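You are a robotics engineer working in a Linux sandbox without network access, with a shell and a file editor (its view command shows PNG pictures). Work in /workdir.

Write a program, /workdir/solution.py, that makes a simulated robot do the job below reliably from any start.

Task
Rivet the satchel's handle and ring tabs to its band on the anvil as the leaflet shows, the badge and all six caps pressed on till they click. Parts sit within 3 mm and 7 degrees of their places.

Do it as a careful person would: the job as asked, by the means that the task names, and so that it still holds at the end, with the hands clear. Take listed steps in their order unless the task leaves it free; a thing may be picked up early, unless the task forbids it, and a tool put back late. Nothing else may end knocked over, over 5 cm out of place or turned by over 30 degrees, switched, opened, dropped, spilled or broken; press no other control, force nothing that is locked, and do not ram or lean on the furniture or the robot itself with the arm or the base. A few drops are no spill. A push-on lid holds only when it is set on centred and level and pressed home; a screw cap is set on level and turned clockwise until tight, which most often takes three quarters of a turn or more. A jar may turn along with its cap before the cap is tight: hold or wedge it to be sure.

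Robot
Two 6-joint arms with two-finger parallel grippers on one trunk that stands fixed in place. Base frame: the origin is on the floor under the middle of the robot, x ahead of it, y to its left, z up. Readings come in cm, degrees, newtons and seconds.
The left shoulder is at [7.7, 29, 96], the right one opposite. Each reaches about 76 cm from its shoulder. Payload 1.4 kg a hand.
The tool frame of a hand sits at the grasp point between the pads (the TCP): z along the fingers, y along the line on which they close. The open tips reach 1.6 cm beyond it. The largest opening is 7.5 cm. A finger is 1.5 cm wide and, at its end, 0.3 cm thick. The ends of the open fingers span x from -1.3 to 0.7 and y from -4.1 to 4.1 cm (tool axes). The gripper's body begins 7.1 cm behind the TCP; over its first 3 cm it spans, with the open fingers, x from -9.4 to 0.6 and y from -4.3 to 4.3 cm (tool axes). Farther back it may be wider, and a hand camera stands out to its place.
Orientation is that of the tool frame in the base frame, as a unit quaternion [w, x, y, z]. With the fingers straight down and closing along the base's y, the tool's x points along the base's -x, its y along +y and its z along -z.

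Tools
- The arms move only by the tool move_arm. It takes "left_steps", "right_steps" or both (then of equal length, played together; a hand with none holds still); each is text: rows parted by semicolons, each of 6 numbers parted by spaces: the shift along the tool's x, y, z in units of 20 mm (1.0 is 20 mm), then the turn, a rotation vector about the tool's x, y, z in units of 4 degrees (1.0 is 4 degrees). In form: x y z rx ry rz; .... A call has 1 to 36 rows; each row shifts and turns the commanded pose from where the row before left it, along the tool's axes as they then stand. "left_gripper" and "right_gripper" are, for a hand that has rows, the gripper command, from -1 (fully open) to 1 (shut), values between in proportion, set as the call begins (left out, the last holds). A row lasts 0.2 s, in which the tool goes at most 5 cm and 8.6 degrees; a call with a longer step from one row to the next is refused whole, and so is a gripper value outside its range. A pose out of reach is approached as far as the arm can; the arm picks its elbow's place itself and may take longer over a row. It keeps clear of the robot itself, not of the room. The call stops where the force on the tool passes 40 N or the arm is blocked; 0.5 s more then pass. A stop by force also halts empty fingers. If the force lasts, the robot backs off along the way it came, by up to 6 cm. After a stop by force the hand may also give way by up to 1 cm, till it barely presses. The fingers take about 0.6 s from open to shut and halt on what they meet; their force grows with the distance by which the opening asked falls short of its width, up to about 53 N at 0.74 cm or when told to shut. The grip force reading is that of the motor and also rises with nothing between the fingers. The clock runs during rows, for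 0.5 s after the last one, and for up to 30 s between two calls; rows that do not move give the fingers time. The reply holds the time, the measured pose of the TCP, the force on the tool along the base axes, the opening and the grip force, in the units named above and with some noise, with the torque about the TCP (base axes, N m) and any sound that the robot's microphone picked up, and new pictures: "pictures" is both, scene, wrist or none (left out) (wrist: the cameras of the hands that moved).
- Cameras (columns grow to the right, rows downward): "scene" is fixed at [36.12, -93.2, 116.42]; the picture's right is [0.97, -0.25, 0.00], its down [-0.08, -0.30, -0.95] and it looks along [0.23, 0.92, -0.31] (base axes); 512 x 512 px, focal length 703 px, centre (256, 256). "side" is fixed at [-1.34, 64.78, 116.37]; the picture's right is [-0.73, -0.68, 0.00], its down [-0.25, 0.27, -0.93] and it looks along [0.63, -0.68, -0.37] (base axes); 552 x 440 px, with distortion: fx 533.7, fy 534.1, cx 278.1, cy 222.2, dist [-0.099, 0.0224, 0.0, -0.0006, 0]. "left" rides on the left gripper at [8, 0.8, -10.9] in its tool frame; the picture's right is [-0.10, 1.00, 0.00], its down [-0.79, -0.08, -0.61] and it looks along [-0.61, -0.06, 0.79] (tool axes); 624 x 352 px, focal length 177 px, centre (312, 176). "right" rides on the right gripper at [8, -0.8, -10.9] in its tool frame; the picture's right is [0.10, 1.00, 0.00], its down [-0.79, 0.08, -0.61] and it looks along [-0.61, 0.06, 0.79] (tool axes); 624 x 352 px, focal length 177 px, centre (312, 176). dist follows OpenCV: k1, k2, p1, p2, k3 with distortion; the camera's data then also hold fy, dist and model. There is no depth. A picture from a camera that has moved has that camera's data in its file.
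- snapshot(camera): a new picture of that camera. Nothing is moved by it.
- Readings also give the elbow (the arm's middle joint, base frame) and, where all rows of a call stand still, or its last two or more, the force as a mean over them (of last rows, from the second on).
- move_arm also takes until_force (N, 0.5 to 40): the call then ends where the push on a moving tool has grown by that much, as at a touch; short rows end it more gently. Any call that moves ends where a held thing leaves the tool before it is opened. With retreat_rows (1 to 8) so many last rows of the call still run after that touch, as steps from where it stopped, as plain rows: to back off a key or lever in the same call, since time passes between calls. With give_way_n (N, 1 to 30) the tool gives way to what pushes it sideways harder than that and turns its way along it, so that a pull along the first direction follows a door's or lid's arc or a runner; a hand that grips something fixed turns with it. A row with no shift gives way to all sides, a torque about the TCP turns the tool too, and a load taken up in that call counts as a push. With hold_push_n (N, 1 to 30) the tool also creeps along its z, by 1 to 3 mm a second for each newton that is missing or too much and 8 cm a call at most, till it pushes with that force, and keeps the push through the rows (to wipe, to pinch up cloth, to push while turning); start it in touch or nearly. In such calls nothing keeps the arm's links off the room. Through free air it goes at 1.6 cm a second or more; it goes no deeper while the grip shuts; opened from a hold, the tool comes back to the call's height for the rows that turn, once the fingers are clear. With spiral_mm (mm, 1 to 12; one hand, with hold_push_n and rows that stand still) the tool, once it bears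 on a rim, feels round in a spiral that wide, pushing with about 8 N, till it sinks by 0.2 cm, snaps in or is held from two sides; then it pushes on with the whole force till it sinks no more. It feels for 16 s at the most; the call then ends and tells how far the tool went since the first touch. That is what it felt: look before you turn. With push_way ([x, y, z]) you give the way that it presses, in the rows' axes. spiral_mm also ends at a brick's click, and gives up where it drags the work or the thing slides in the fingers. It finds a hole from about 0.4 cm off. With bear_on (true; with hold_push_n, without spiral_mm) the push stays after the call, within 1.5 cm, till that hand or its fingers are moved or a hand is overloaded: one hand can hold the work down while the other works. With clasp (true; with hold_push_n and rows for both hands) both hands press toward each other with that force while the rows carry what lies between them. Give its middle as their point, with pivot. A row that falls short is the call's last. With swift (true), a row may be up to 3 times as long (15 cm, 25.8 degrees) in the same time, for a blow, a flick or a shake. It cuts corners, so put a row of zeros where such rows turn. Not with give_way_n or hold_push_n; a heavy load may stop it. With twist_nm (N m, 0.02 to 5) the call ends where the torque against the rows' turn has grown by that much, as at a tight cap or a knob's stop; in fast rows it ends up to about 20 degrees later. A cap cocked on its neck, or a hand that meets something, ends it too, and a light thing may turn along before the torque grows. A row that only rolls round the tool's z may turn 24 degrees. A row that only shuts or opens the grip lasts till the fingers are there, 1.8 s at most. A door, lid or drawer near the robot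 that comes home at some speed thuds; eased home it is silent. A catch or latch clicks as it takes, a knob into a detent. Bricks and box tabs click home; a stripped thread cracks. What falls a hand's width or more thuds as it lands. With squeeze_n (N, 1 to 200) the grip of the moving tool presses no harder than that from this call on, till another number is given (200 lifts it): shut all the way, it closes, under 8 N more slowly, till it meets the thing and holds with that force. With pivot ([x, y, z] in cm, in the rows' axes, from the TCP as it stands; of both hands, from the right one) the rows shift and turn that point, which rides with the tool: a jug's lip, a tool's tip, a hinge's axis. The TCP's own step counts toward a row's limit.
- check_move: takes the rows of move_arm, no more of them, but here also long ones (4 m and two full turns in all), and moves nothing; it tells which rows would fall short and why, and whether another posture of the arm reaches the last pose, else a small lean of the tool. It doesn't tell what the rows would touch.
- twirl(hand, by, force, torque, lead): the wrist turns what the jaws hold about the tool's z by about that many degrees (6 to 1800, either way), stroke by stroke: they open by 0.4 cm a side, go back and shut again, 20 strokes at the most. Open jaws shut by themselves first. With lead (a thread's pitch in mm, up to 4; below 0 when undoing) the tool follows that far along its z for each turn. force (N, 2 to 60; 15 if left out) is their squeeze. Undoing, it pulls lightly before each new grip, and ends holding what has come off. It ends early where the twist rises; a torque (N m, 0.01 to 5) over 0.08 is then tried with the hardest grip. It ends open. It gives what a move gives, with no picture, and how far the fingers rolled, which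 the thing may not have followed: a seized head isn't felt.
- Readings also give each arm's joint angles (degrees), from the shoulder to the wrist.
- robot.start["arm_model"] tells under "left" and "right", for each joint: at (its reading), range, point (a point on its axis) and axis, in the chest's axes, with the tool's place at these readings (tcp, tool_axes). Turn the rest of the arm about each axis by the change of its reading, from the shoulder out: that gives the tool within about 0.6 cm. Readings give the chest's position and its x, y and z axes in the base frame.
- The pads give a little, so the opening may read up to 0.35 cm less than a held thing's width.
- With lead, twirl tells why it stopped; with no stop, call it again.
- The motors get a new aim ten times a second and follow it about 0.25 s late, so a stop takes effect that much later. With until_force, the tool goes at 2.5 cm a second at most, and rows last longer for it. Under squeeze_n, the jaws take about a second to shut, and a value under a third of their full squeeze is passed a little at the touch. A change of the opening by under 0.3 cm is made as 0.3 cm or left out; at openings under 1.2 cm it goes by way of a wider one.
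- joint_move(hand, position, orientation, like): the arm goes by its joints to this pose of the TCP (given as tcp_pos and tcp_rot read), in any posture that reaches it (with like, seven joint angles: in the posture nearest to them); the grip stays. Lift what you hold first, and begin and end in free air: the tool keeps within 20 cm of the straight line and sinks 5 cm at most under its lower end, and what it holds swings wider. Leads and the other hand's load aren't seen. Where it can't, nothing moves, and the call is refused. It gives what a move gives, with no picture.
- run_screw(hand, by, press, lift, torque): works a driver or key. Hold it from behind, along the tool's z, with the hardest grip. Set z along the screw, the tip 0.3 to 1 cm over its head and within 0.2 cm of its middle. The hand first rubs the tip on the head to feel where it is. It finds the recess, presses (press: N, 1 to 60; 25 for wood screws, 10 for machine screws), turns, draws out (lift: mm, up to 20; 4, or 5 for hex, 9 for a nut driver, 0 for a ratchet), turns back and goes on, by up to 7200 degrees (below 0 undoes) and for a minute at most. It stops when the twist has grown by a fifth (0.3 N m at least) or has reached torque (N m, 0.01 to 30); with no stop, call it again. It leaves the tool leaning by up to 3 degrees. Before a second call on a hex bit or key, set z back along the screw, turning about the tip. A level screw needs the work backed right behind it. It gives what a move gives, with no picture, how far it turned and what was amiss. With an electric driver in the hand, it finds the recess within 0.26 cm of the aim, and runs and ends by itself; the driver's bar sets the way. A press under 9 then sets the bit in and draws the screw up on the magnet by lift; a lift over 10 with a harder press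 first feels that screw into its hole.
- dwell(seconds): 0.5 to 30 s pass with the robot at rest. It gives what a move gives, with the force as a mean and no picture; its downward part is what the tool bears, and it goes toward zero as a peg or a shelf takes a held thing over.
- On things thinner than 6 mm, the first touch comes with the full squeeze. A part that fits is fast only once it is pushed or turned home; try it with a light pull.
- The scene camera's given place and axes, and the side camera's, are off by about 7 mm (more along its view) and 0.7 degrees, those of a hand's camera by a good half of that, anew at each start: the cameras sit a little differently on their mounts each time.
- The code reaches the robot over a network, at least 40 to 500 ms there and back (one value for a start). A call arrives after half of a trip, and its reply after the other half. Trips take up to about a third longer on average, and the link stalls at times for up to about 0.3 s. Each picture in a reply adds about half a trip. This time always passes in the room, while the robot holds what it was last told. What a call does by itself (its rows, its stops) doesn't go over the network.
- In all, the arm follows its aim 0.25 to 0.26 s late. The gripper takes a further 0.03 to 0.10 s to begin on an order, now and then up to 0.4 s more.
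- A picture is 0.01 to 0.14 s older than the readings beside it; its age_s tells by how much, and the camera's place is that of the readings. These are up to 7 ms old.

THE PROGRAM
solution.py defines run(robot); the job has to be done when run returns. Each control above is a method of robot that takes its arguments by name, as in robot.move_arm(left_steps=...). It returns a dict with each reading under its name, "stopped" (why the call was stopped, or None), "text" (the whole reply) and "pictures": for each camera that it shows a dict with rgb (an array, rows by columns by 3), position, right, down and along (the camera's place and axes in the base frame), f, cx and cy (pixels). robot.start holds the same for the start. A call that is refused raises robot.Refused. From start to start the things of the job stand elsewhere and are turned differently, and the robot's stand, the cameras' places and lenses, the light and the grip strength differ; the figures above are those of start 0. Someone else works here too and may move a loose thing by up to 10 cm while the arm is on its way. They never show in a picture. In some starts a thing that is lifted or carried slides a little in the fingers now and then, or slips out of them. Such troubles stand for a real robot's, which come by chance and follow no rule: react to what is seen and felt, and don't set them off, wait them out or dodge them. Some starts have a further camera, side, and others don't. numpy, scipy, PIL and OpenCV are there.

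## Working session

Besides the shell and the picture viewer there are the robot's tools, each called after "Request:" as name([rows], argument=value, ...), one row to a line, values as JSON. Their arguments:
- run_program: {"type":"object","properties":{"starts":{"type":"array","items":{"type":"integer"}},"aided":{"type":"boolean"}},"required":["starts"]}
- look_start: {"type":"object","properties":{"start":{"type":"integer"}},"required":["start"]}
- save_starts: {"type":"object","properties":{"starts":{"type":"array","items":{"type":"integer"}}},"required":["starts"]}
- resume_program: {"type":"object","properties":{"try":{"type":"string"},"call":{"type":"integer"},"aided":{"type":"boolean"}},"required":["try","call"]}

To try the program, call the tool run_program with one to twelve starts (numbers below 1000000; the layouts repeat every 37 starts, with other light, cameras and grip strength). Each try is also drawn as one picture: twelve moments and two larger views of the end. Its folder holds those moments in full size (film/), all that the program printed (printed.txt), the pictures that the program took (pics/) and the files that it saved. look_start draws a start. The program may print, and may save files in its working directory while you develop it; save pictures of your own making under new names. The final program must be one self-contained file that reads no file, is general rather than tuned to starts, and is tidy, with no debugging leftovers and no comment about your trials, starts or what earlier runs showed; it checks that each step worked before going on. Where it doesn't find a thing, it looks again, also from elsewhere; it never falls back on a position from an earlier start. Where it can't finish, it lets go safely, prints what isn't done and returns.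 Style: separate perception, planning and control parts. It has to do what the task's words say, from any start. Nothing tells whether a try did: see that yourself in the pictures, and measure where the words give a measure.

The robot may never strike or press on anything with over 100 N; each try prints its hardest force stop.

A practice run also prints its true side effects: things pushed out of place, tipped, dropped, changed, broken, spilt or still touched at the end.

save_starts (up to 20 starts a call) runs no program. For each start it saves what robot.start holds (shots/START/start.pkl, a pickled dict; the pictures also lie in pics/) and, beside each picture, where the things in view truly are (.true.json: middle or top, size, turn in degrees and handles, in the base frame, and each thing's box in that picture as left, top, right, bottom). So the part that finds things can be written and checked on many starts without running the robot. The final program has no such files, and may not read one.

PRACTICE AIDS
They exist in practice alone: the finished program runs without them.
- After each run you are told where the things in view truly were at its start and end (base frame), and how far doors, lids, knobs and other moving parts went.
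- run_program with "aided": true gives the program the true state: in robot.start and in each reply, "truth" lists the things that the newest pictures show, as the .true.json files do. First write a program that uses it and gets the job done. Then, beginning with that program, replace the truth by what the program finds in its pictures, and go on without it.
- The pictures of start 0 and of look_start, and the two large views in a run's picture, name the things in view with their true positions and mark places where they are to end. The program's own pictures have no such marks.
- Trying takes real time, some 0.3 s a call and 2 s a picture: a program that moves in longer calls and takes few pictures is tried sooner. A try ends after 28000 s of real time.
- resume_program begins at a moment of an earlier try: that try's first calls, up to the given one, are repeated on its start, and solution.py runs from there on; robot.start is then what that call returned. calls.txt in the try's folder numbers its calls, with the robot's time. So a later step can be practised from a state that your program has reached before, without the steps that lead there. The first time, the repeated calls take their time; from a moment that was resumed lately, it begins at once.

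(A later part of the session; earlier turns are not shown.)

Request:
run_program(starts=[0,21,8], aided=true)

```text
start 0: the program ran to its end; ended at 361 s after 84 calls; force stops 0; side effects: none; picture: runs/043_start0/film.png
truly, at the start (base frame, cm): stiffening strip middle [53.3, 29.8, 76.1], turned 10.0 degrees; leather band middle [54.5, 23.2, 76.2], turned 10.0 degrees; rivet post middle [62.4, -20.1, 74.8], turned 134.0 degrees; rivet post middle [44.4, -18.9, 74.8], turned -88.0 degrees; rivet post middle [56.7, -24.3, 74.4], turned -106.0 degrees; rivet post middle [60.8, -13.7, 74.8], turned -179.0 degrees; rivet post middle [34.7, -8.2, 74.8], turned 99.0 degrees; rivet post middle [66.5, -17.4, 74.8], turned -147.0 degrees; leather handle middle [69.7, 3.1, 76.7], turned 72.0 degrees; ring tab middle [39.9, 12.7, 75.5], turned -160.0 degrees; ring tab middle [57.7, 5.5, 75.5], turned 96.0 degrees; rivet cap middle [69.0, -24.1, 74.5], turned -178.0 degrees; rivet cap middle [48.4, 8.0, 74.6], turned -87.0 degrees; rivet cap middle [33.7, -24.8, 74.5], turned -141.0 degrees; rivet cap middle [47.6, 2.9, 74.5], turned 72.0 degrees; rivet cap middle [61.2, -6.9, 74.5], turned -24.0 degrees
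truly, at the end (base frame, cm): stiffening strip middle [53.3, 29.8, 76.1], turned 10.0 degrees; leather band middle [54.5, 23.2, 76.2], turned 10.0 degrees; rivet post middle [62.4, -20.1, 74.8], turned 134.0 degrees; rivet post middle [44.4, -18.9, 74.8], turned -88.0 degrees; rivet post middle [56.7, -24.3, 74.4], turned -106.0 degrees; rivet post middle [60.8, -13.7, 74.8], turned -179.0 degrees; rivet post middle [34.7, -8.2, 74.8], turned 99.0 degrees; rivet post middle [66.5, -17.4, 74.8], turned -147.0 degrees; leather handle middle [69.7, 3.1, 76.7], turned 72.0 degrees; ring tab middle [39.9, 12.7, 75.5], turned -160.0 degrees; ring tab middle [57.7, 5.5, 75.5], turned 96.0 degrees; rivet cap middle [69.0, -24.1, 74.5], turned -178.0 degrees; rivet cap middle [48.4, 8.0, 74.6], turned -87.0 degrees; rivet cap middle [33.7, -24.8, 74.5], turned -141.0 degrees; rivet cap middle [47.6, 2.9, 74.5], turned 72.0 degrees; rivet cap middle [61.2, -6.9, 74.5], turned -24.0 degrees

start 21: the program ran to its end; ended at 348 s after 84 calls; force stops 0; side effects: none; picture: runs/043_start21/film.png
truly, at the start (base frame, cm): stiffening strip middle [39.5, 25.7, 76.1], turned 15.0 degrees; leather band middle [41.3, 19.3, 76.2], turned 15.0 degrees; rivet post middle [39.0, -36.6, 76.0], turned 22.0 degrees; rivet post middle [30.6, -8.3, 74.8], turned -7.0 degrees; rivet post middle [36.3, -20.5, 74.8], turned -128.0 degrees; rivet post middle [28.2, -11.9, 74.8], turned 142.0 degrees; rivet post middle [42.3, -15.4, 74.8], turned 117.0 degrees; rivet post middle [30.0, -27.3, 74.8], turned 111.0 degrees; leather handle middle [48.0, -4.5, 76.7], turned -27.0 degrees; ring tab middle [30.6, -16.7, 75.5], turned -63.0 degrees; ring tab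 middle [65.6, -2.1, 75.5], turned 57.0 degrees; rivet cap middle [35.3, 6.7, 74.5], turned 156.0 degrees; rivet cap middle [65.0, -19.9, 74.5], turned -7.0 degrees; rivet cap middle [28.9, -21.6, 74.5], turned -113.0 degrees; rivet cap middle [67.8, -10.9, 74.5], turned -119.0 degrees; rivet cap middle [53.4, -15.5, 74.5], turned 140.0 degrees
truly, at the end (base frame, cm): stiffening strip middle [39.5, 25.7, 76.1], turned 15.0 degrees; leather band middle [41.3, 19.3, 76.2], turned 15.0 degrees; rivet post middle [39.0, -36.6, 76.0], turned 22.0 degrees; rivet post middle [30.6, -8.3, 74.8], turned -7.0 degrees; rivet post middle [36.3, -20.5, 74.8], turned -128.0 degrees; rivet post middle [28.2, -11.9, 74.8], turned 142.0 degrees; rivet post middle [30.0, -27.3, 74.8], turned 111.0 degrees; leather handle middle [48.0, -4.5, 76.7], turned -27.0 degrees; ring tab middle [30.6, -16.7, 75.5], turned -63.0 degrees; ring tab middle [65.6, -2.1, 75.5], turned 57.0 degrees; rivet cap middle [35.3, 6.7, 74.5], turned 156.0 degrees; rivet cap middle [65.0, -19.9, 74.5], turned -7.0 degrees; rivet cap middle [28.9, -21.6, 74.5], turned -113.0 degrees; rivet cap middle [67.8, -10.9, 74.5], turned -119.0 degrees; rivet cap middle [39.5, -26.2, 75.7], turned -145.0 degrees; oval badge middle [37.0, -14.0, 75.6], turned -90.0 degrees

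start 8: the program ran to its end; ended at 369 s after 84 calls; force stops 0; side effects: none; picture: runs/043_start8/film.png
truly, at the start (base frame, cm): stiffening strip middle [41.2, 42.5, 76.1], turned 18.0 degrees; leather band middle [43.2, 36.2, 76.2], turned 18.0 degrees; rivet post middle [25.9, 22.7, 74.8], turned -76.0 degrees; rivet post middle [25.0, 18.3, 74.8], turned 177.0 degrees; rivet post middle [40.4, 3.0, 75.6], turned 4.0 degrees; rivet post middle [29.0, 2.8, 74.8], turned 132.0 degrees; rivet post middle [32.8, -17.8, 74.8], turned 112.0 degrees; rivet post middle [41.0, -1.5, 74.8], turned -51.0 degrees; leather handle middle [53.3, -1.9, 76.7], turned -74.0 degrees; ring tab middle [31.8, 18.2, 75.5], turned -43.0 degrees; ring tab middle [31.7, 26.0, 75.5], turned 101.0 degrees; rivet cap middle [53.5, -15.4, 74.5], turned -5.0 degrees; rivet cap middle [45.3, 20.4, 75.3], turned -103.0 degrees; rivet cap middle [47.2, 5.7, 74.5], turned 103.0 degrees; rivet cap middle [54.4, 13.3, 74.5], turned 153.0 degrees; rivet cap middle [26.1, 9.0, 74.5], turned -162.0 degrees
truly, at the end (base frame, cm): stiffening strip middle [41.2, 42.5, 76.1], turned 18.0 degrees; leather band middle [43.2, 36.2, 76.2], turned 18.0 degrees; rivet post middle [25.9, 22.7, 74.8], turned -76.0 degrees; rivet post middle [25.0, 18.3, 74.8], turned 177.0 degrees; rivet post middle [40.4, 3.0, 75.6], turned 4.0 degrees; rivet post middle [29.0, 2.8, 74.8], turned 132.0 degrees; rivet post middle [32.8, -17.8, 74.8], turned 112.0 degrees; rivet post middle [41.0, -1.5, 74.8], turned -51.0 degrees; leather handle middle [53.3, -1.9, 76.7], turned -74.0 degrees; ring tab middle [31.8, 18.2, 75.5], turned -43.0 degrees; ring tab middle [31.7, 26.0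, 75.5], turned 101.0 degrees; rivet cap middle [53.5, -15.4, 74.5], turned -5.0 degrees; rivet cap middle [45.3, 20.4, 75.3], turned -103.0 degrees; rivet cap middle [47.2, 5.7, 74.5], turned 103.0 degrees; rivet cap middle [54.4, 13.3, 74.5], turned 153.0 degrees; rivet cap middle [26.1, 9.0, 74.5], turned -162.0 degrees
```

```bash
cd /workdir; cat runs/043_start*/dev.txt
```

```text
right plain mean [ 0.03  0.06  0.29  0.01 -0.3  -0.13] sd [0.05 0.02 0.07 0.05 0.03 0.06] J [ 0.1  -0.32 -0.07  0.11  0.21  0.16] [0.04 0.06 0.22 0.16 0.06 0.05] real 1.6
right swing mean [-0.07  0.14  0.3   0.31 -0.15  0.12] sd [0.06 0.04 0.04 0.13 0.08 0.1 ] J [ 0.12 -0.44  0.11  0.04 -0.19  0.06] [0.04 0.17 0.24 0.17 0.11 0.1 ] real 2.0
right swing2 mean [ 0.02  0.16  0.26  0.32 -0.08  0.11] sd [0.05 0.05 0.08 0.11 0.09 0.1 ] J [ 0.07 -0.16 -0.29  0.22 -0.24  0.05] [0.06 0.15 0.29 0.23 0.09 0.13] real 2.5
right dither mean [ 0.04  0.07  0.3   0.12 -0.18  0.01] sd [0.04 0.04 0.1  0.1  0.09 0.08] J [ 0.04 -0.24 -0.23  0.26 -0.01  0.03] [0.05 0.14 0.13 0.13 0.08 0.1 ] real 3.1
  dwell 1 [ 0.03 -0.14 -0.44  0.41  0.04 -0.16] [0.09 0.05 0.31]
  dwell 2 [ 0.03 -0.05 -0.6   0.59  0.02 -0.16] [0.08 0.05 0.3 ]
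  dwell 4 [ 0.03 -0.06 -0.54  0.54  0.02 -0.15] [0.07 0.05 0.28]
  dwell 8 [ 0.05 -0.09 -0.44  0.47  0.03 -0.14] [0.05 0.05 0.26]
left plain mean [ 0.05 -0.06  0.29 -0.36 -0.08  0.03] sd [0.06 0.05 0.04 0.06 0.08 0.05] J [-0.07 -0.28 -0.2   0.25 -0.29 -0.  ] [0.07 0.15 0.22 0.15 0.05 0.07] real 1.6
left swing mean [ 0.   -0.08  0.26 -0.26 -0.1   0.13] sd [0.07 0.06 0.05 0.14 0.12 0.12] J [ 0.01 -0.3  -0.1   0.23 -0.17  0.16] [0.1  0.17 0.21 0.22 0.09 0.2 ] real 2.0
left swing2 mean [-0.02 -0.1   0.31 -0.32 -0.16  0.06] sd [0.03 0.06 0.06 0.13 0.13 0.08] J [ 0.04 -0.44  0.03  0.14 -0.2   0.13] [0.07 0.19 0.31 0.3  0.09 0.06] real 2.7
left dither mean [ 0.07  0.03  0.23 -0.17 -0.12  0.04] sd [0.04 0.04 0.12 0.09 0.16 0.07] J [-0.11 -0.23 -0.14  0.19 -0.11 -0.06] [0.07 0.24 0.2  0.14 0.09 0.11] real 3.3
  dwell 1 [-0.03 -0.04 -0.15  0.14  0.07  0.05] [0.05 0.02 0.09]
  dwell 2 [-0.03 -0.04 -0.14  0.12  0.07  0.05] [0.05 0.02 0.08]
  dwell 4 [-0.02 -0.05 -0.09  0.09  0.07  0.06] [0.04 0.02 0.07]
  dwell 8 [-0.02 -0.04 -0.08  0.07  0.07  0.06] [0.04 0.02 0.06]
right plain mean [ 0.09  0.    0.3  -0.01 -0.18 -0.18] sd [0.04 0.04 0.06 0.07 0.1  0.05] J [-0.01 -0.16 -0.41  0.42  0.15  0.12] [0.05 0.12 0.15 0.1  0.07 0.06] real 1.6
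right swing mean [ 0.02  0.16  0.33  0.32 -0.15  0.02] sd [0.05 0.03 0.08 0.08 0.09 0.11] J [ 0.08 -0.27 -0.25  0.22 -0.16  0.13] [0.08 0.13 0.23 0.2  0.12 0.15] real 1.9
right swing2 mean [ 0.01  0.13  0.34  0.3  -0.1   0.02] sd [0.04 0.04 0.07 0.1  0.16 0.11] J [ 0.06 -0.27 -0.28  0.32 -0.18  0.11] [0.03 0.16 0.23 0.21 0.11 0.1 ] real 2.6
right dither mean [ 0.06  0.06  0.34  0.12 -0.19 -0.01] sd [0.02 0.03 0.06 0.07 0.14 0.1 ] J [ 0.03 -0.25 -0.33  0.34  0.    0.03] [0.04 0.16 0.2  0.18 0.07 0.1 ] real 3.2
  dwell 1 [ 0.08 -0.38 -0.05  0.03  0.12  0.  ] [0.07 0.08 0.34]
  dwell 2 [ 0.08 -0.38 -0.04  0.01  0.12  0.  ] [0.07 0.08 0.33]
  dwell 4 [ 0.07 -0.29 -0.16  0.16  0.09 -0.01] [0.06 0.07 0.31]
  dwell 8 [ 0.08 -0.25 -0.13  0.09  0.1   0.  ] [0.06 0.08 0.27]
left plain mean [ 0.07 -0.05  0.32 -0.24 -0.36  0.04] sd [0.05 0.04 0.04 0.03 0.06 0.04] J [-0.01 -0.46  0.03  0.01 -0.05  0.04] [0.05 0.07 0.16 0.1  0.03 0.06] real 1.7
left swing mean [ 0.02 -0.13  0.33 -0.33 -0.25  0.06] sd [0.03 0.04 0.08 0.1  0.09 0.1 ] J [ 0.06 -0.42 -0.07  0.14 -0.17  0.14] [0.03 0.12 0.17 0.15 0.08 0.09] real 2.0
left swing2 mean [ 0.02 -0.13  0.29 -0.32 -0.19  0.15] sd [0.03 0.02 0.04 0.11 0.13 0.04] J [ 0.06 -0.34 -0.11  0.17 -0.18  0.24] [0.07 0.11 0.22 0.25 0.11 0.08] real 2.6
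left dither mean [ 0.1  -0.02  0.28 -0.25 -0.31  0.04] sd [0.03 0.05 0.04 0.07 0.08 0.09] J [-0.07 -0.36 -0.04  0.02 -0.1  -0.02] [0.05 0.11 0.2  0.15 0.07 0.09] real 3.2
  dwell 1 [ 0.03 -0.47  0.13 -0.12 -0.04 -0.03] [ 0.05 -0.06  0.28]
  dwell 2 [ 0.02 -0.47  0.16 -0.15 -0.04 -0.04] [ 0.05 -0.05  0.27]
  dwell 4 [ 0.01 -0.49  0.24 -0.21 -0.04 -0.04] [ 0.04 -0.04  0.25]
  dwell 8 [ 0.   -0.5   0.31 -0.27 -0.04 -0.05] [ 0.03 -0.03  0.23]
right plain mean [ 0.08  0.04  0.35  0.14 -0.39 -0.2 ] sd [0.02 0.03 0.05 0.04 0.05 0.05] J [ 0.03 -0.41 -0.04  0.02  0.15  0.19] [0.03 0.06 0.06 0.05 0.05 0.06] real 1.7
right swing mean [ 0.    0.16  0.33  0.33 -0.11 -0.03] sd [0.05 0.04 0.05 0.1  0.07 0.16] J [ 0.09 -0.28 -0.24  0.25 -0.17  0.19] [0.07 0.11 0.21 0.16 0.12 0.15] real 2.0
right swing2 mean [ 0.03  0.13  0.32  0.32 -0.15 -0.03] sd [0.02 0.04 0.05 0.11 0.15 0.09] J [ 0.05 -0.27 -0.23  0.21 -0.17  0.15] [0.05 0.17 0.24 0.22 0.07 0.09] real 2.7
right dither mean [ 0.09  0.04  0.36  0.23 -0.36 -0.12] sd [0.03 0.02 0.06 0.09 0.12 0.11] J [-0.01 -0.41 -0.06  0.04  0.02  0.11] [0.03 0.08 0.16 0.21 0.09 0.1 ] real 3.3
  dwell 1 [-0.03 -0.38  0.19 -0.24 -0.02  0.02] [0.08 0.02 0.24]
  dwell 2 [ 0.01 -0.28  0.01 -0.03  0.09  0.04] [0.07 0.02 0.23]
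  dwell 4 [ 0.   -0.3   0.07 -0.07  0.09  0.03] [0.06 0.01 0.22]
  dwell 8 [-0.   -0.32  0.15 -0.13  0.09  0.03] [0.05 0.   0.2 ]
left plain mean [ 0.05 -0.04  0.3  -0.38 -0.23 -0.1 ] sd [0.05 0.03 0.04 0.03 0.06 0.04] J [-0.07 -0.43  0.04 -0.   -0.26 -0.14] [0.04 0.04 0.1  0.04 0.04 0.07] real 1.8
left swing mean [-0.01 -0.1   0.29 -0.33 -0.14  0.05] sd [0.03 0.03 0.04 0.05 0.19 0.1 ] J [ 0.04 -0.39 -0.01  0.14 -0.22  0.11] [0.06 0.13 0.19 0.21 0.12 0.09] real 2.1
left swing2 mean [ 0.01 -0.11  0.32 -0.4  -0.17  0.14] sd [0.03 0.03 0.05 0.07 0.14 0.09] J [ 0.01 -0.41 -0.04  0.15 -0.27  0.18] [0.04 0.12 0.15 0.15 0.1  0.07] real 2.7
left dither mean [ 0.05 -0.02  0.29 -0.28 -0.24  0.02] sd [0.03 0.02 0.05 0.12 0.08 0.14] J [-0.07 -0.4   0.02  0.04 -0.16 -0.03] [0.04 0.13 0.18 0.17 0.08 0.13] real 3.4
  dwell 1 [-0.13 -0.6   0.16 -0.02 -0.22 -0.17] [0.05 0.02 0.37]
  dwell 2 [-0.13 -0.6   0.17 -0.04 -0.22 -0.17] [0.05 0.02 0.36]
  dwell 4 [-0.13 -0.61  0.25 -0.1  -0.22 -0.18] [0.04 0.03 0.34]
  dwell 8 [-0.12 -0.47  0.12 -0.03 -0.13 -0.05] [0.06 0.03 0.29]
```

```bash
cd /workdir && wc -l src/*.py dev/harness.py dev/dbg.py && cat mk.sh && cat src/10_geometry.py src/30_plan.py
```

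```text
   176 src/10_geometry.py
   334 src/20_camera.py
   186 src/21_shapes.py
    63 src/22_parts.py
   308 src/23_find.py
    18 src/24_scene.py
    66 src/25_scene.py
   146 src/26_survey.py
   325 src/30_plan.py
   181 src/40_arm.py
   304 src/50_hands.py
   293 src/60_job.py
    54 dev/harness.py
    27 dev/dbg.py
  2481 total
#!/bin/sh
cd /workdir; cat src/*.py dev/harness.py dev/dbg.py "$@" > solution.py; python3 -m py_compile solution.py
python3 dev/lint.py solution.py
"""Rivets a satchel's handle and ring tabs to its band on the anvil.

The file has four parts: geometry, perception, planning and control; the job at the end ties
them together. Lengths are in cm, angles in degrees, and poses are 4 x 4 matrices.
"""
import collections
import contextlib
import functools
import heapq
import itertools

import cv2
import numpy as np
from scipy.spatial import ConvexHull
from scipy.spatial.transform import Rotation


class Trouble(Exception):
    """A step did not work, but may when it is tried again."""


# =============================================================================================
# Geometry
# =============================================================================================

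X, Y, Z = np.eye(3)


def norm(v):
    return np.linalg.norm(v, axis=-1)


def dot(a, b):
    return np.sum(a * b, -1)


def unit(v):
    return v / np.maximum(norm(v), 1e-12)[..., None]


def wrap(angle, period=360.0):
    return (angle + period / 2) % period - period / 2


def heading(v):
    return np.degrees(np.arctan2(v[1], v[0]))


def angle_between(a, b):
    return np.degrees(np.arctan2(norm(np.cross(a, b)), np.dot(a, b)))


def pose(place=(0, 0, 0), turn=(0, 0, 0)):
    """The pose with this origin and this rotation vector."""
    matrix = np.eye(4)
    matrix[:3, :3] = cv2.Rodrigues(np.radians(np.asarray(turn, float)))[0]
    matrix[:3, 3] = place
    return matrix


def frame(place, x, y, z):
    matrix = np.eye(4)
    matrix[:3] = np.column_stack([x, y, z, place])
    return matrix


def inverse(matrix):
    result = np.eye(4)
    result[:3, :3] = matrix[:3, :3].T
    result[:3, 3] = -matrix[:3, 3] @ matrix[:3, :3]
    return result


def apply(matrix, points):
    return np.asarray(points) @ matrix[:3, :3].T + matrix[:3, 3]


def turn_of(matrix):
    return Rotation.from_matrix(matrix[..., :3, :3]).as_rotvec(degrees=True)


def tilt_of(matrix):
    return angle_between(matrix[:3, 2], Z)


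def shifted(matrix, shift):
    return pose(shift) @ matrix


def nudged(matrix, twist):
    """The pose shifted by twist[:3] and turned about its own origin by twist[3:], in outer axes."""
    result = pose(turn=twist[3:]) @ matrix
    result[:3, 3] = matrix[:3, 3] + twist[:3]
    return result


def twist_between(start, end):
    """The twist that nudges start to end."""
    return np.r_[end[:3, 3] - start[:3, 3], turn_of(end @ inverse(start))]


def levelled(matrix, like):
    """The pose with the height and the tilt of another."""
    return nudged(like, twist_between(like, matrix) * [1, 1, 0, 0, 0, 1])


def pointing(place, yaw, tilt=0.0, lean=0.0):
    """A tool pose with the fingers down, tilted towards the heading yaw and leaning sideways."""
    return pose(place, yaw * Z) @ pose(turn=-lean * X) @ pose(turn=(180 - tilt) * Y)


class Kinematics:
    """The joints of one arm, as its readings describe them."""

    LIMITS = np.array([[-148, 173], [-88, 118], [14, 175], [-88, 88], [2, 178], [-118, 118]])
    SHOULDER, UPPER_ARM, FOREARM, WRIST, FLANGE = 2.0, 26.4, (24.5, 6.0), 7.4, (4.4, 16.63)
    LEDGE = (9.5, -10.3)  # the x and z of its edge, from the arm's base

    def __init__(self, hand, chest):
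        self.sign = 1 if hand == "right" else -1
        self.base = np.asarray(chest) + [6.0, -30.0 * self.sign, 0]

    def chain(self, joints):
        """The tool's pose, and each joint's axis and a point on it."""
        links = [((0, 0, 0), self.sign * Z, 0), (self.SHOULDER * X, Y, 0),
                 (self.UPPER_ARM * Z, Y, 90), ((self.FOREARM[0], 0, self.FOREARM[1]), Y, 90),
                 (-self.WRIST * Z, -self.sign * X, 90), ((0, 0, 0), -self.sign * Z, 0)]
        link, axes, points = pose(self.base), [], []
        for (offset, axis, zero), angle in zip(links, joints):
            link = link @ pose(offset, axis * (angle - zero))
            axes.append(link[:3, :3] @ axis)
            points.append(link[:3, 3])
        tool = link @ pose((-self.FLANGE[0], 0, -self.FLANGE[1]), 180 * Y)
        return tool, np.array(axes), np.array(points)

    def tool(self, joints):
        return self.chain(joints)[0]

    def joints(self, tool):
        """The joint angles for one or many tool poses; with the arm stretched out if too far."""
        x, _, z, place = np.moveaxis(tool[..., :3, :], -1, 0)
        wrist = place - self.FLANGE[0] * x - self.FLANGE[1] * z - self.base
        swing = np.arctan2(wrist[..., 1], wrist[..., 0])
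        out = np.stack([np.cos(swing), np.sin(swing), 0 * swing], -1)
        pitch = np.arctan2(dot(z, out), z[..., 2]) % (2 * np.pi)
        lean = np.arcsin(np.clip(z[..., 1] * out[..., 0] - z[..., 0] * out[..., 1], -1, 1))
        back = np.cos(pitch)[..., None] * out - np.sin(pitch)[..., None] * Z
        roll = np.arctan2(dot(np.cross(back, x), z), dot(back, x))
        u = dot(wrist, out) - self.SHOULDER - self.WRIST * np.sin(pitch)
        v = wrist[..., 2] - self.WRIST * np.cos(pitch)
        a, b = self.UPPER_ARM, np.hypot(*self.FOREARM)
        bend = np.arccos(np.clip((u * u + v * v - a * a - b * b) / (2 * a * b), -1, 1))
        lift = np.arctan2(u, v) - np.arctan2(b * np.sin(bend), a + b * np.cos(bend))
        elbow = bend + np.arctan2(self.FOREARM[1], self.FOREARM[0])
        return np.degrees(np.stack([self.sign * swing, lift, elbow, pitch - lift - elbow,
                                    np.pi / 2 - self.sign * lean, self.sign * roll], -1))

    def margins(self, joints):
        """How far each joint is from its limits."""
        return np.minimum(joints - self.LIMITS[:, 0], self.LIMITS[:, 1] - joints)

    def trunk_gap(self, tool):
        """How far the camera, the gripper and the fingers are from the ledge at the trunk's front."""
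        balls = np.array([(8.8, -0.8 * self.sign, -12.2, 1), (-4.2, 0, -8.3, 1), (-1, 0, -1.4, 1)])
        beyond = balls @ tool[..., [0, 2], :].swapaxes(-1, -2) - self.base[[0, 2]] - self.LEDGE
        return np.min(norm(np.maximum(beyond, 0)) + np.minimum(beyond.max(-1), 0) - [2, 8.3, 3.6], -1)

    def loads(self, joints):
        """The torque of the arm's own weight on each joint, in N m."""
        tool, axes, points = self.chain(joints)
        masses = np.array([0, 1.2, 1.0, 0.45, 0.4, 0.7])
        centres = np.array([points[0], points[1:3].mean(0), points[2:4].mean(0), points[3],
                            points[4], points[4] + 7 * tool[:3, 2]])
        beyond = np.triu(np.ones((6, 6))) * masses
        levers = beyond @ centres - beyond.sum(1)[:, None] * points
        return 0.0981 * (axes[:, 1] * levers[:, 0] - axes[:, 0] * levers[:, 1])


# =============================================================================================
# Planning
# =============================================================================================

TIP_CORNERS = np.array([-0.52, 0.7])  # the x of the two corners of a finger's tip
LOOKING = 5.0  # the opening of a hand that only looks
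ALL_ROUND = range(0, 360, 15)

# The places from which the right hand surveys the table, each with its yaw, tilt and lean; the
# left hand takes their mirror images.
TOUR = [((30, -20, 96), 20, 0, 0), ((40, -10, 92), 10, 0, 0), ((48, -13, 89), 20, 14, 0), ((42, -10, 87), 70, 5, 0),
        ((43, -28, 88), 75, 5, 0), ((36, -18, 90), 30, 0, 24), ((36, -16, 89), 20, 0, -24), ((38, -17, 88), -45, 0, 0),
        ((26, -12, 88), 0, -8, 0), ((28, -30, 88), -10, 0, 0)]
PARKED = ((24, -42, 98), -20, 0, 0)


def station(eye, place, yaw, tilt, lean):
    """A pose that is given for the right hand, for this eye's hand."""
    side = eye.kinematics.sign
    return pointing(np.multiply(place, (1, side, 1)), yaw * side, tilt, lean * side)


class Slot:
    """The place of one part: along the anvil, above its top, and the slots on whose parts it is
    centred. The badge and the caps stand proud of their places until they are pressed."""

    def __init__(self, shape, along, height, yaws, anchors=()):
        self.shape, self.along, self.yaws, self.anchors = shape, along, yaws, anchors
        self.proud = {BADGE: 0.14, CAP: 0.15}.get(shape, 0)
        self.height = height + self.proud
        self.ends = np.outer((-1, 1), X) * {STRIP: 12.1, BAND: 12.1, HANDLE: 9.6, BADGE: 1.1}.get(shape, 0)
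        self.part, self.done = None, False

    def __str__(self):
        return "the %s at %.1f cm from the anvil's middle" % (self.shape.name, self.along)

    def goals(self, scene):
        return [scene.on_anvil(self.along, self.height, yaw) for yaw in self.yaws]

    def home(self, scene, near):
        """The goal that is turned most like a given pose, centred on the anchors as they stand."""
        goal = max(self.goals(scene), key=lambda goal: goal[:3, 0] @ near[:3, 0])
        if not self.anchors:
            return goal
        offsets = np.array([slot.part.place - scene.on_anvil(slot.along)[:3, 3] for slot in self.anchors])
        levers = np.array([slot.along - self.along for slot in self.anchors])
        turn = np.degrees(levers @ offsets @ scene.anvil.pose[:3, 1] / max(levers @ levers, 1))
        return nudged(goal, np.r_[offsets.mean(0)[:2], 0, 0, 0, turn])


def leaflet_steps():
    """The slots in the order of the leaflet; those of one list are checked together."""
    posts = [Slot(POST, along, -DIMPLE_DEPTH, ALL_ROUND) for along in POST_PLACES]
    on_band = STRIP_THICKNESS + BAND_THICKNESS
    band = Slot(BAND, 0, STRIP_THICKNESS, (0, 180), posts)
    singles = [Slot(STRIP, 0, 0, (0, 180), posts), band, Slot(BADGE, 0, on_band, (0, 180), [band]),
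               Slot(TAB, POST_PLACES[5], on_band, [0], posts[5:]), Slot(TAB, POST_PLACES[0], on_band, [180], posts[:1]),
               Slot(HANDLE, 0, on_band, (0, 180), posts[1:5]),
               *(Slot(CAP, post.along, on_band + FOOT_THICKNESS, ALL_ROUND, [post]) for post in posts[::-1])]
    return [posts[:2:-1], posts[:3], *([slot] for slot in singles)]


class Grasp:
    """A pose of the fingers on a part, the width that they hold, and how far they open for it."""

    def __init__(self, fingers, width, opening, cost=0.0):
        self.fingers, self.width, self.opening, self.cost = fingers, width, opening, cost
        self.point_in_part = apply(fingers, FINGER_END * Z)


def pinch(point, yaw, tilt, pad_x, pad_height=0.0, lean=0.0):
    """The pose of fingers that have this point of their pads at the given point."""
    return pointing(point, yaw, tilt, lean) @ pose((-pad_x, 0, pad_height - FINGER_END))


def corner_drop(pad_x, tilt):
    """How far the lowest corner of tilted fingertips is below this point of their ends."""
    return np.max((TIP_CORNERS - pad_x) * np.sin(np.radians(tilt)))


def pinch_down_to(level, along, yaw, tilt, lean=0.0, pad_x=None):
    """The pose of fingers whose lowest corner is on this level, beside the given x."""
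    pad_x = np.interp(tilt, (-15, 5), (0.0, 0.35)) if pad_x is None else pad_x
    return pinch((along, 0, level + corner_drop(pad_x, tilt)), yaw, tilt, pad_x, 0, lean)


def tilt_cost(tilt):
    return ((tilt - 5) / 30) ** 2 + max(tilt - 45, -20 - tilt, 0) / 3


@functools.cache
def grasps_of(shape):
    """The ways to hold a part for putting it in its place."""
    tilts = np.r_[-34, -30:51:5, 53]
    if shape is POST:
        return [Grasp(pinch_down_to(level, 0, yaw, tilt), 0.36, 1.8, cost + tilt_cost(tilt))
                for yaw in ALL_ROUND for tilt in tilts for level, cost in ((0.62, 0), (1.0, 5))]
    if shape is CAP:
        return ([Grasp(pinch_down_to(0.14, 0, yaw, tilt), 1.14, 2.3, tilt_cost(tilt))
                 for yaw in ALL_ROUND for tilt in tilts]
                + [Grasp(pinch_down_to(0.1, 0, yaw, tilt, 0, pad_x), 1.14, 1.9, 3 + tilt_cost(tilt))
                   for yaw in ALL_ROUND for tilt, pad_x in ((20, -0.4), (30, -0.15), (40, 0.05))])
    if shape in (STRIP, BAND):
        width = np.ptp(shape.corners[:, 1])
        return [Grasp(pinch_down_to(-0.45 - 0.03 * abs(lean), along, yaw, tilt, lean), width, width + 1.4,
                      tilt_cost(tilt) + (along / 5) ** 2 + abs(lean) / 2)
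                for yaw in (0, 180) for tilt in tilts[4:-1] for along in np.arange(-11, 11.1) for lean in (0, -7, 7, -14, 14)]
    if shape is HANDLE:
        return [Grasp(pinch((0, 0, 4.46), yaw, tilt, 0, 0.9, lean), 1.72, 3.6, tilt_cost(tilt) + (lean / 20) ** 2)
                for yaw in (0, 180) for tilt in tilts for lean in np.arange(-60, 61, 7.5)]
    if shape is TAB:
        return ([Grasp(pinch((RING, 0, 1.7), yaw, tilt, 0.1), 0.34, 1.8, tilt_cost(tilt))
                 for yaw in (-90, 90) for tilt in tilts]
                + [Grasp(pinch_down_to(0.45, RING, yaw, tilt), 3.0, 4.4, 1 + tilt_cost(tilt))
                   for yaw in (0, 180) for tilt in tilts])
    return [Grasp(pinch_down_to(0.08, 0, yaw, tilt), width, width + 1.4, cost + tilt_cost(tilt))
            for yaws, width, cost in (((0, 180), 1.76, 0), ((-90, 90), 3.92, 3)) for yaw in yaws for tilt in tilts]


def fallen_grasps(body, turns=(-90, 90)):
    """The ways to hold a fallen post or cap by its head; unless other turns are given, across the
    head, for turning it about its y axis."""
    middle = apply(body.pose, (0, 0, POST_HEAD / 2 if body.shape is POST else 0.42))
    rise = middle[2] - max(apply(body.pose, body.shape.corners)[:, 2].min(), TABLE) - 0.12
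    grasps = []
    for yaw, tilt in itertools.product(heading(body.pose[:3, 1]) + np.array(turns), range(-27, 52, 6)):
        pad_x = np.interp(tilt, (-27, 45), (0.05, 0.3))
        pad_height = (rise - corner_drop(pad_x, tilt)) / np.cos(np.radians(tilt))
        grasps.append(Grasp(inverse(body.pose) @ pinch(middle, yaw, tilt, pad_x, pad_height), 1.12, 2.4))
    return grasps


@functools.cache
def pushes_on(shape):
    """The ways to set the fingertips on the top of a part."""
    top = shape.corners[:, 2].max() * Z
    return [Grasp(pinch(top, yaw, tilt, np.interp(tilt, (4, 16), (0.1, 0.6))), 0.3, 0.3, (tilt / 10) ** 2)
            for yaw in ALL_ROUND for tilt in range(0, 49, 4)]


def clearance(shape, placed, obstacles):
    """The least gap between a shape at a pose and the obstacles, up to 1.5 cm."""
    edges = apply(placed, shape.edges)
    gap = 1.5
    for body in obstacles:
        near = edges[norm(edges - apply(body.pose, body.shape.middle)) < body.shape.radius + 1.5]
        if len(near):
            gap = min(gap, body.shape.distance(apply(inverse(body.pose), near)),
                      shape.distance(apply(inverse(placed) @ body.pose, body.shape.edges)))
    return gap


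class Transfer:
    """One carry of a part: the hand, its grasp, and the poses at which it takes and leaves the part."""

    def __init__(self, eye, grasp, start, goal, cost):
        self.eye, self.grasp, self.start, self.goal, self.cost = eye, grasp, start, goal, cost


class Planner:
    """Chooses hands, grasps, stopovers and viewpoints that suit the arms and keep clear of things."""

    FRONT, BACK, LEFT = -20, 19, 34  # how far the table is free, in the frame of the bench

    def __init__(self, scene, eyes):
        self.scene, self.eyes = scene, eyes

    def strain(self, eye, fingers):
        """How awkward each of these poses is for the arm; infinite where it is out of reach."""
        kinematics = eye.kinematics
        cost = 0
        for rise in (0, 2.5):
            joints = kinematics.joints(shifted(fingers, rise * Z - eye.errors[16:])) - eye.errors[:6]
            room = kinematics.margins(joints) - [5, 5, 7, 4, 4, 4]
            tight = np.maximum(1 - room / [15, 15, 49, 15, 15, 15], 0) ** 2 @ [1, 1, 3.8, 1, 1, 1]
            folded = np.sum(np.maximum((joints[..., [0, 2]] - [60, 135]) / 12, 0) ** 2, -1)
            gap = kinematics.trunk_gap(shifted(fingers, rise * Z))
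            near_trunk = 4 * np.maximum(1 - gap / 4, 0) ** 2
            cost = cost + np.where((room.min(-1) > 0) & (gap > 0.5), tight + folded + near_trunk, np.inf)
        corners = gripper(2.0).outermost
        fingers = inverse(self.scene.bench) @ fingers
        x, y, z = np.moveaxis(fingers[..., :3, :3] @ corners.T + fingers[..., :3, 3:], -2, 0)
        cost += 2 * np.maximum(x - self.BACK - 0.3 * z, 0).max(-1) + 0.2 * np.maximum(y - self.LEFT - z, 0).max(-1)
        return np.where(np.all(z > np.interp(FINGER_END - corners[:, 2], (0, 6), (0.06, 0.45)), -1), cost, np.inf)

    def strains(self, eye, places, holds, place_costs=0):
        """The strain of each hold on a part at each of these poses."""
        strains = np.reshape([self.strain(eye, place @ holds) for place in places], (len(places), len(holds)))
        return strains + np.reshape(place_costs, (-1, 1))

    def transfers(self, start, goals, grasps, obstacles, goal_costs=0):
        """Yields the ways to carry a part from start to one of the goals, about the best first."""
        crowdings = {}

        def crowding(fingers, opening):
            key = opening, fingers.round(2).tobytes()
            if key not in crowdings:
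                gap = min(clearance(gripper(round(opening, 1)), shifted(fingers, rise * Z), obstacles) for rise in (0, 1.2))
                crowdings[key] = 6 * max(1 - gap / 0.6, 0) ** 2 + 20 * (gap < 0.02) if gap > -0.15 else np.inf
            return crowdings[key]

        @functools.cache
        def blindness(eye, grasp):
            cameras = [shifted(start @ grasp.fingers @ inverse(eye.grip), rise * Z)[:3, 3] for rise in (1.2, 3)]
            spot = apply(start, [grasp.point_in_part])
            return sum(3 * any(body.shape.hides(body.pose, camera, spot, 0.3)[0] for body in obstacles
                               if body.shape in (HANDLE, TAB, ANVIL, BADGE, BAND, STRIP)) for camera in cameras)

        options = []
        holds = np.array([grasp.fingers for grasp in grasps])
        for eye in self.eyes:
            costs = self.strain(eye, start @ holds) + [grasp.cost for grasp in grasps]
            usable = np.flatnonzero(np.isfinite(costs))
            costs = costs[usable] + self.strains(eye, goals, holds[usable], goal_costs)
            options += [(costs[k, j], eye, grasps[usable[j]], goals[k]) for k, j in np.argwhere(np.isfinite(costs))]
        options.sort(key=lambda option: option[0])
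        waiting = []
        for cost, eye, grasp, goal in options:
            while waiting and waiting[-1].cost <= cost:
                yield waiting.pop()
            cost += crowding(start @ grasp.fingers, grasp.opening)
            if np.isfinite(cost):
                cost += crowding(goal @ grasp.fingers, grasp.width + 0.3) + blindness(eye, grasp)
            if np.isfinite(cost):
                waiting = sorted([*waiting, Transfer(eye, grasp, start, goal, cost)], key=lambda transfer: -transfer.cost)
        yield from reversed(waiting)

    def prospects(self, starts, goals, grasps, goal_costs=0):
        """The cost of the best transfer from each of the starts, leaving obstacles aside."""
        holds = np.array([grasp.fingers for grasp in grasps])
        return np.min([(self.strains(eye, starts, holds) + [grasp.cost for grasp in grasps]
                        + self.strains(eye, goals, holds, goal_costs).min(0, initial=np.inf)).min(1)
                       for eye in self.eyes], 0)

    def free_spots(self, body, count=6):
        """Places on the bare table in front of the anvil, apart from each other, with the most room round them."""
        spots = apply(self.scene.bench, [(-x, y, 0) for x in range(6, 17, 2) for y in range(-18, 19, 2)])
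        others = np.vstack([apply(other.pose, other.shape.edges) for other in self.scene.standing(body)])
        room = np.array([min(norm((others - spot)[:, :2]).min(), 6) for spot in spots]) - 0.01 * norm(spots - body.place)
        chosen = []
        for _ in range(count):
            chosen.append(spots[room.argmax()])
            room[norm(spots - chosen[-1]) < 7] = -np.inf
        return chosen

    def rests(self, body, tilts=(0,), drops=(0,)):
        """Poses in which a part can be let go, and their costs: on the bare table or, for the long
        flat parts, across the block, where their ends can be taken again."""
        poses, costs = [], []
        blocks = [other for other in self.scene.fixtures if other.shape is BLOCK and body.shape in (STRIP, BAND)]
        others = self.scene.standing(body, *blocks)
        flats = ([block.pose @ pose((0, y, BLOCK_TOP), yaw * Z)
                  for block in blocks for y in (0, -4, 4) for yaw in (0, -15, 15, 180, 165, 195)]
                 or [pose(spot, yaw * Z) for spot in self.free_spots(body) for yaw in ALL_ROUND])
        for flat in flats:
            front = apply(inverse(self.scene.bench) @ flat, body.shape.corners)[:, 0].min()
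            gap = clearance(body.shape, flat, others)
            if gap > 0.15 if blocks else gap > 1.0 and front > self.FRONT:
                for tilt, drop in itertools.product(tilts, drops):
                    turn = pose(turn=tilt * Y)
                    poses.append(flat @ shifted(turn, (drop - apply(turn, body.shape.corners)[:, 2].min()) * Z))
                    costs.append(((tilt - min(tilts)) / 18) ** 2 + 3 * drop)
        return poses, costs

    def deliveries(self, body, goals):
        """Yields the ways to carry an upright part straight to one of the goals."""
        return self.transfers(body.pose, goals, grasps_of(body.shape), self.scene.standing(body))

    def stopovers(self, body, goals):
        """Yields the ways to carry a part to a place from which it gets to one of the goals more easily."""
        rests, _ = self.rests(body)
        grasps = grasps_of(body.shape)
        return self.transfers(body.pose, rests, grasps, self.scene.standing(body), self.prospects(rests, goals, grasps))

    def returns(self, body, start, grasps):
        """Yields the ways to put a part back where it came from, or else on the bare table."""
        rests, costs = self.rests(body)
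        return self.transfers(start, [body.berth, *rests], grasps, self.scene.standing(body), [-3, *costs])

    def rightings(self, body):
        """Yields the ways to turn a fallen post or cap onto its base or, if it stands on its top,
        onto its side; after them the ways to lay it where that can be done."""
        tilt, obstacles = tilt_of(body.pose), self.scene.standing(body)
        rests, costs = self.rests(body, (96, 102, 108, 114) if tilt > 140 else (0, 12, 24, 34), (0.05, 0.2, 0.35))
        spins = [Body(body.shape, body.pose @ pose(turn=spin * Z)) for spin in (range(0, 360, 30) if tilt > 170 else [0])]
        yield from heapq.merge(*(self.transfers(spun.pose, rests, fallen_grasps(spun), obstacles, costs) for spun in spins),
                               key=lambda transfer: transfer.cost)
        layings, _ = self.rests(body, [tilt], [0.05])
        grasps = fallen_grasps(body, (-90, 90, 0, 180) if body.shape is CAP else (-90, 90, -70, 70, -110, 110))
        prospects = self.prospects(layings, rests, fallen_grasps(body), costs)
        yield from self.transfers(body.pose, layings, grasps, obstacles, prospects)

    def in_the_way(self):
        """The loose parts that the band would cover or touch on the anvil."""
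        inward = inverse(self.scene.anvil.pose)
        return [body for body in self.scene.loose if body.shape in (CAP, TAB)
                and np.all(abs(apply(inward @ body.pose, body.shape.edges))[:, :2] < (15.5, 3.0), 1).any()]

    def sweep_places(self):
        """Places from whose near views the whole table round the anvil is seen."""
        return [apply(self.scene.bench, (x, y, 0)) for x, y in (
            (-12, 22), (10, 22), (10, 8), (-12, 8), (-12, -8), (10, -8), (10, -24), (-12, -24))]

    def lookout(self, place):
        """The point over a place at which to look so that the hand keeps above whatever may be there."""
        height = 1.5 if self.scene.count(HANDLE) else 5.5
        return np.r_[place[:2], max(TABLE + height, level_at(place, self.scene.supports()) + 0.5)]

    def view_poses(self, eye, place, apart_from, extra_cost):
        """Yields poses from which a camera sees a place closely, and from other sides than the given views."""
        poses = np.array([pointing(place + (4.6 - 0.02 * tilt + rise) * Z, yaw, tilt) @ pose(-beyond * np.array(
            [np.cos(np.radians(tilt)), 0, -np.sin(np.radians(tilt))]))
            for yaw in ALL_ROUND for tilt in range(-20, 61, 10) for beyond in (1.5, 3.5, 6) for rise in (0, 4)])
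        cameras = poses @ inverse(eye.grip)
        sights = place - cameras[:, :3, 3]
        costs = extra_cost + self.strain(eye, poses) + (norm(sights) / 9) ** 2 + 4 * unit(sights)[:, 2] ** 2
        costs[dot(unit(sights), cameras[:, :3, 2]) < 0.82] = np.inf
        for view in apart_from:
            costs += 8 * np.maximum(unit(sights * [1, 1, 0]) @ unit((place - view.camera[:3, 3]) * [1, 1, 0]), 0) ** 2
        obstacles = self.scene.standing()
        for k in np.argsort(costs):
            if np.isfinite(costs[k]) and clearance(gripper(LOOKING), poses[k], obstacles) > 1.2:
                yield costs[k], eye, poses[k]
```

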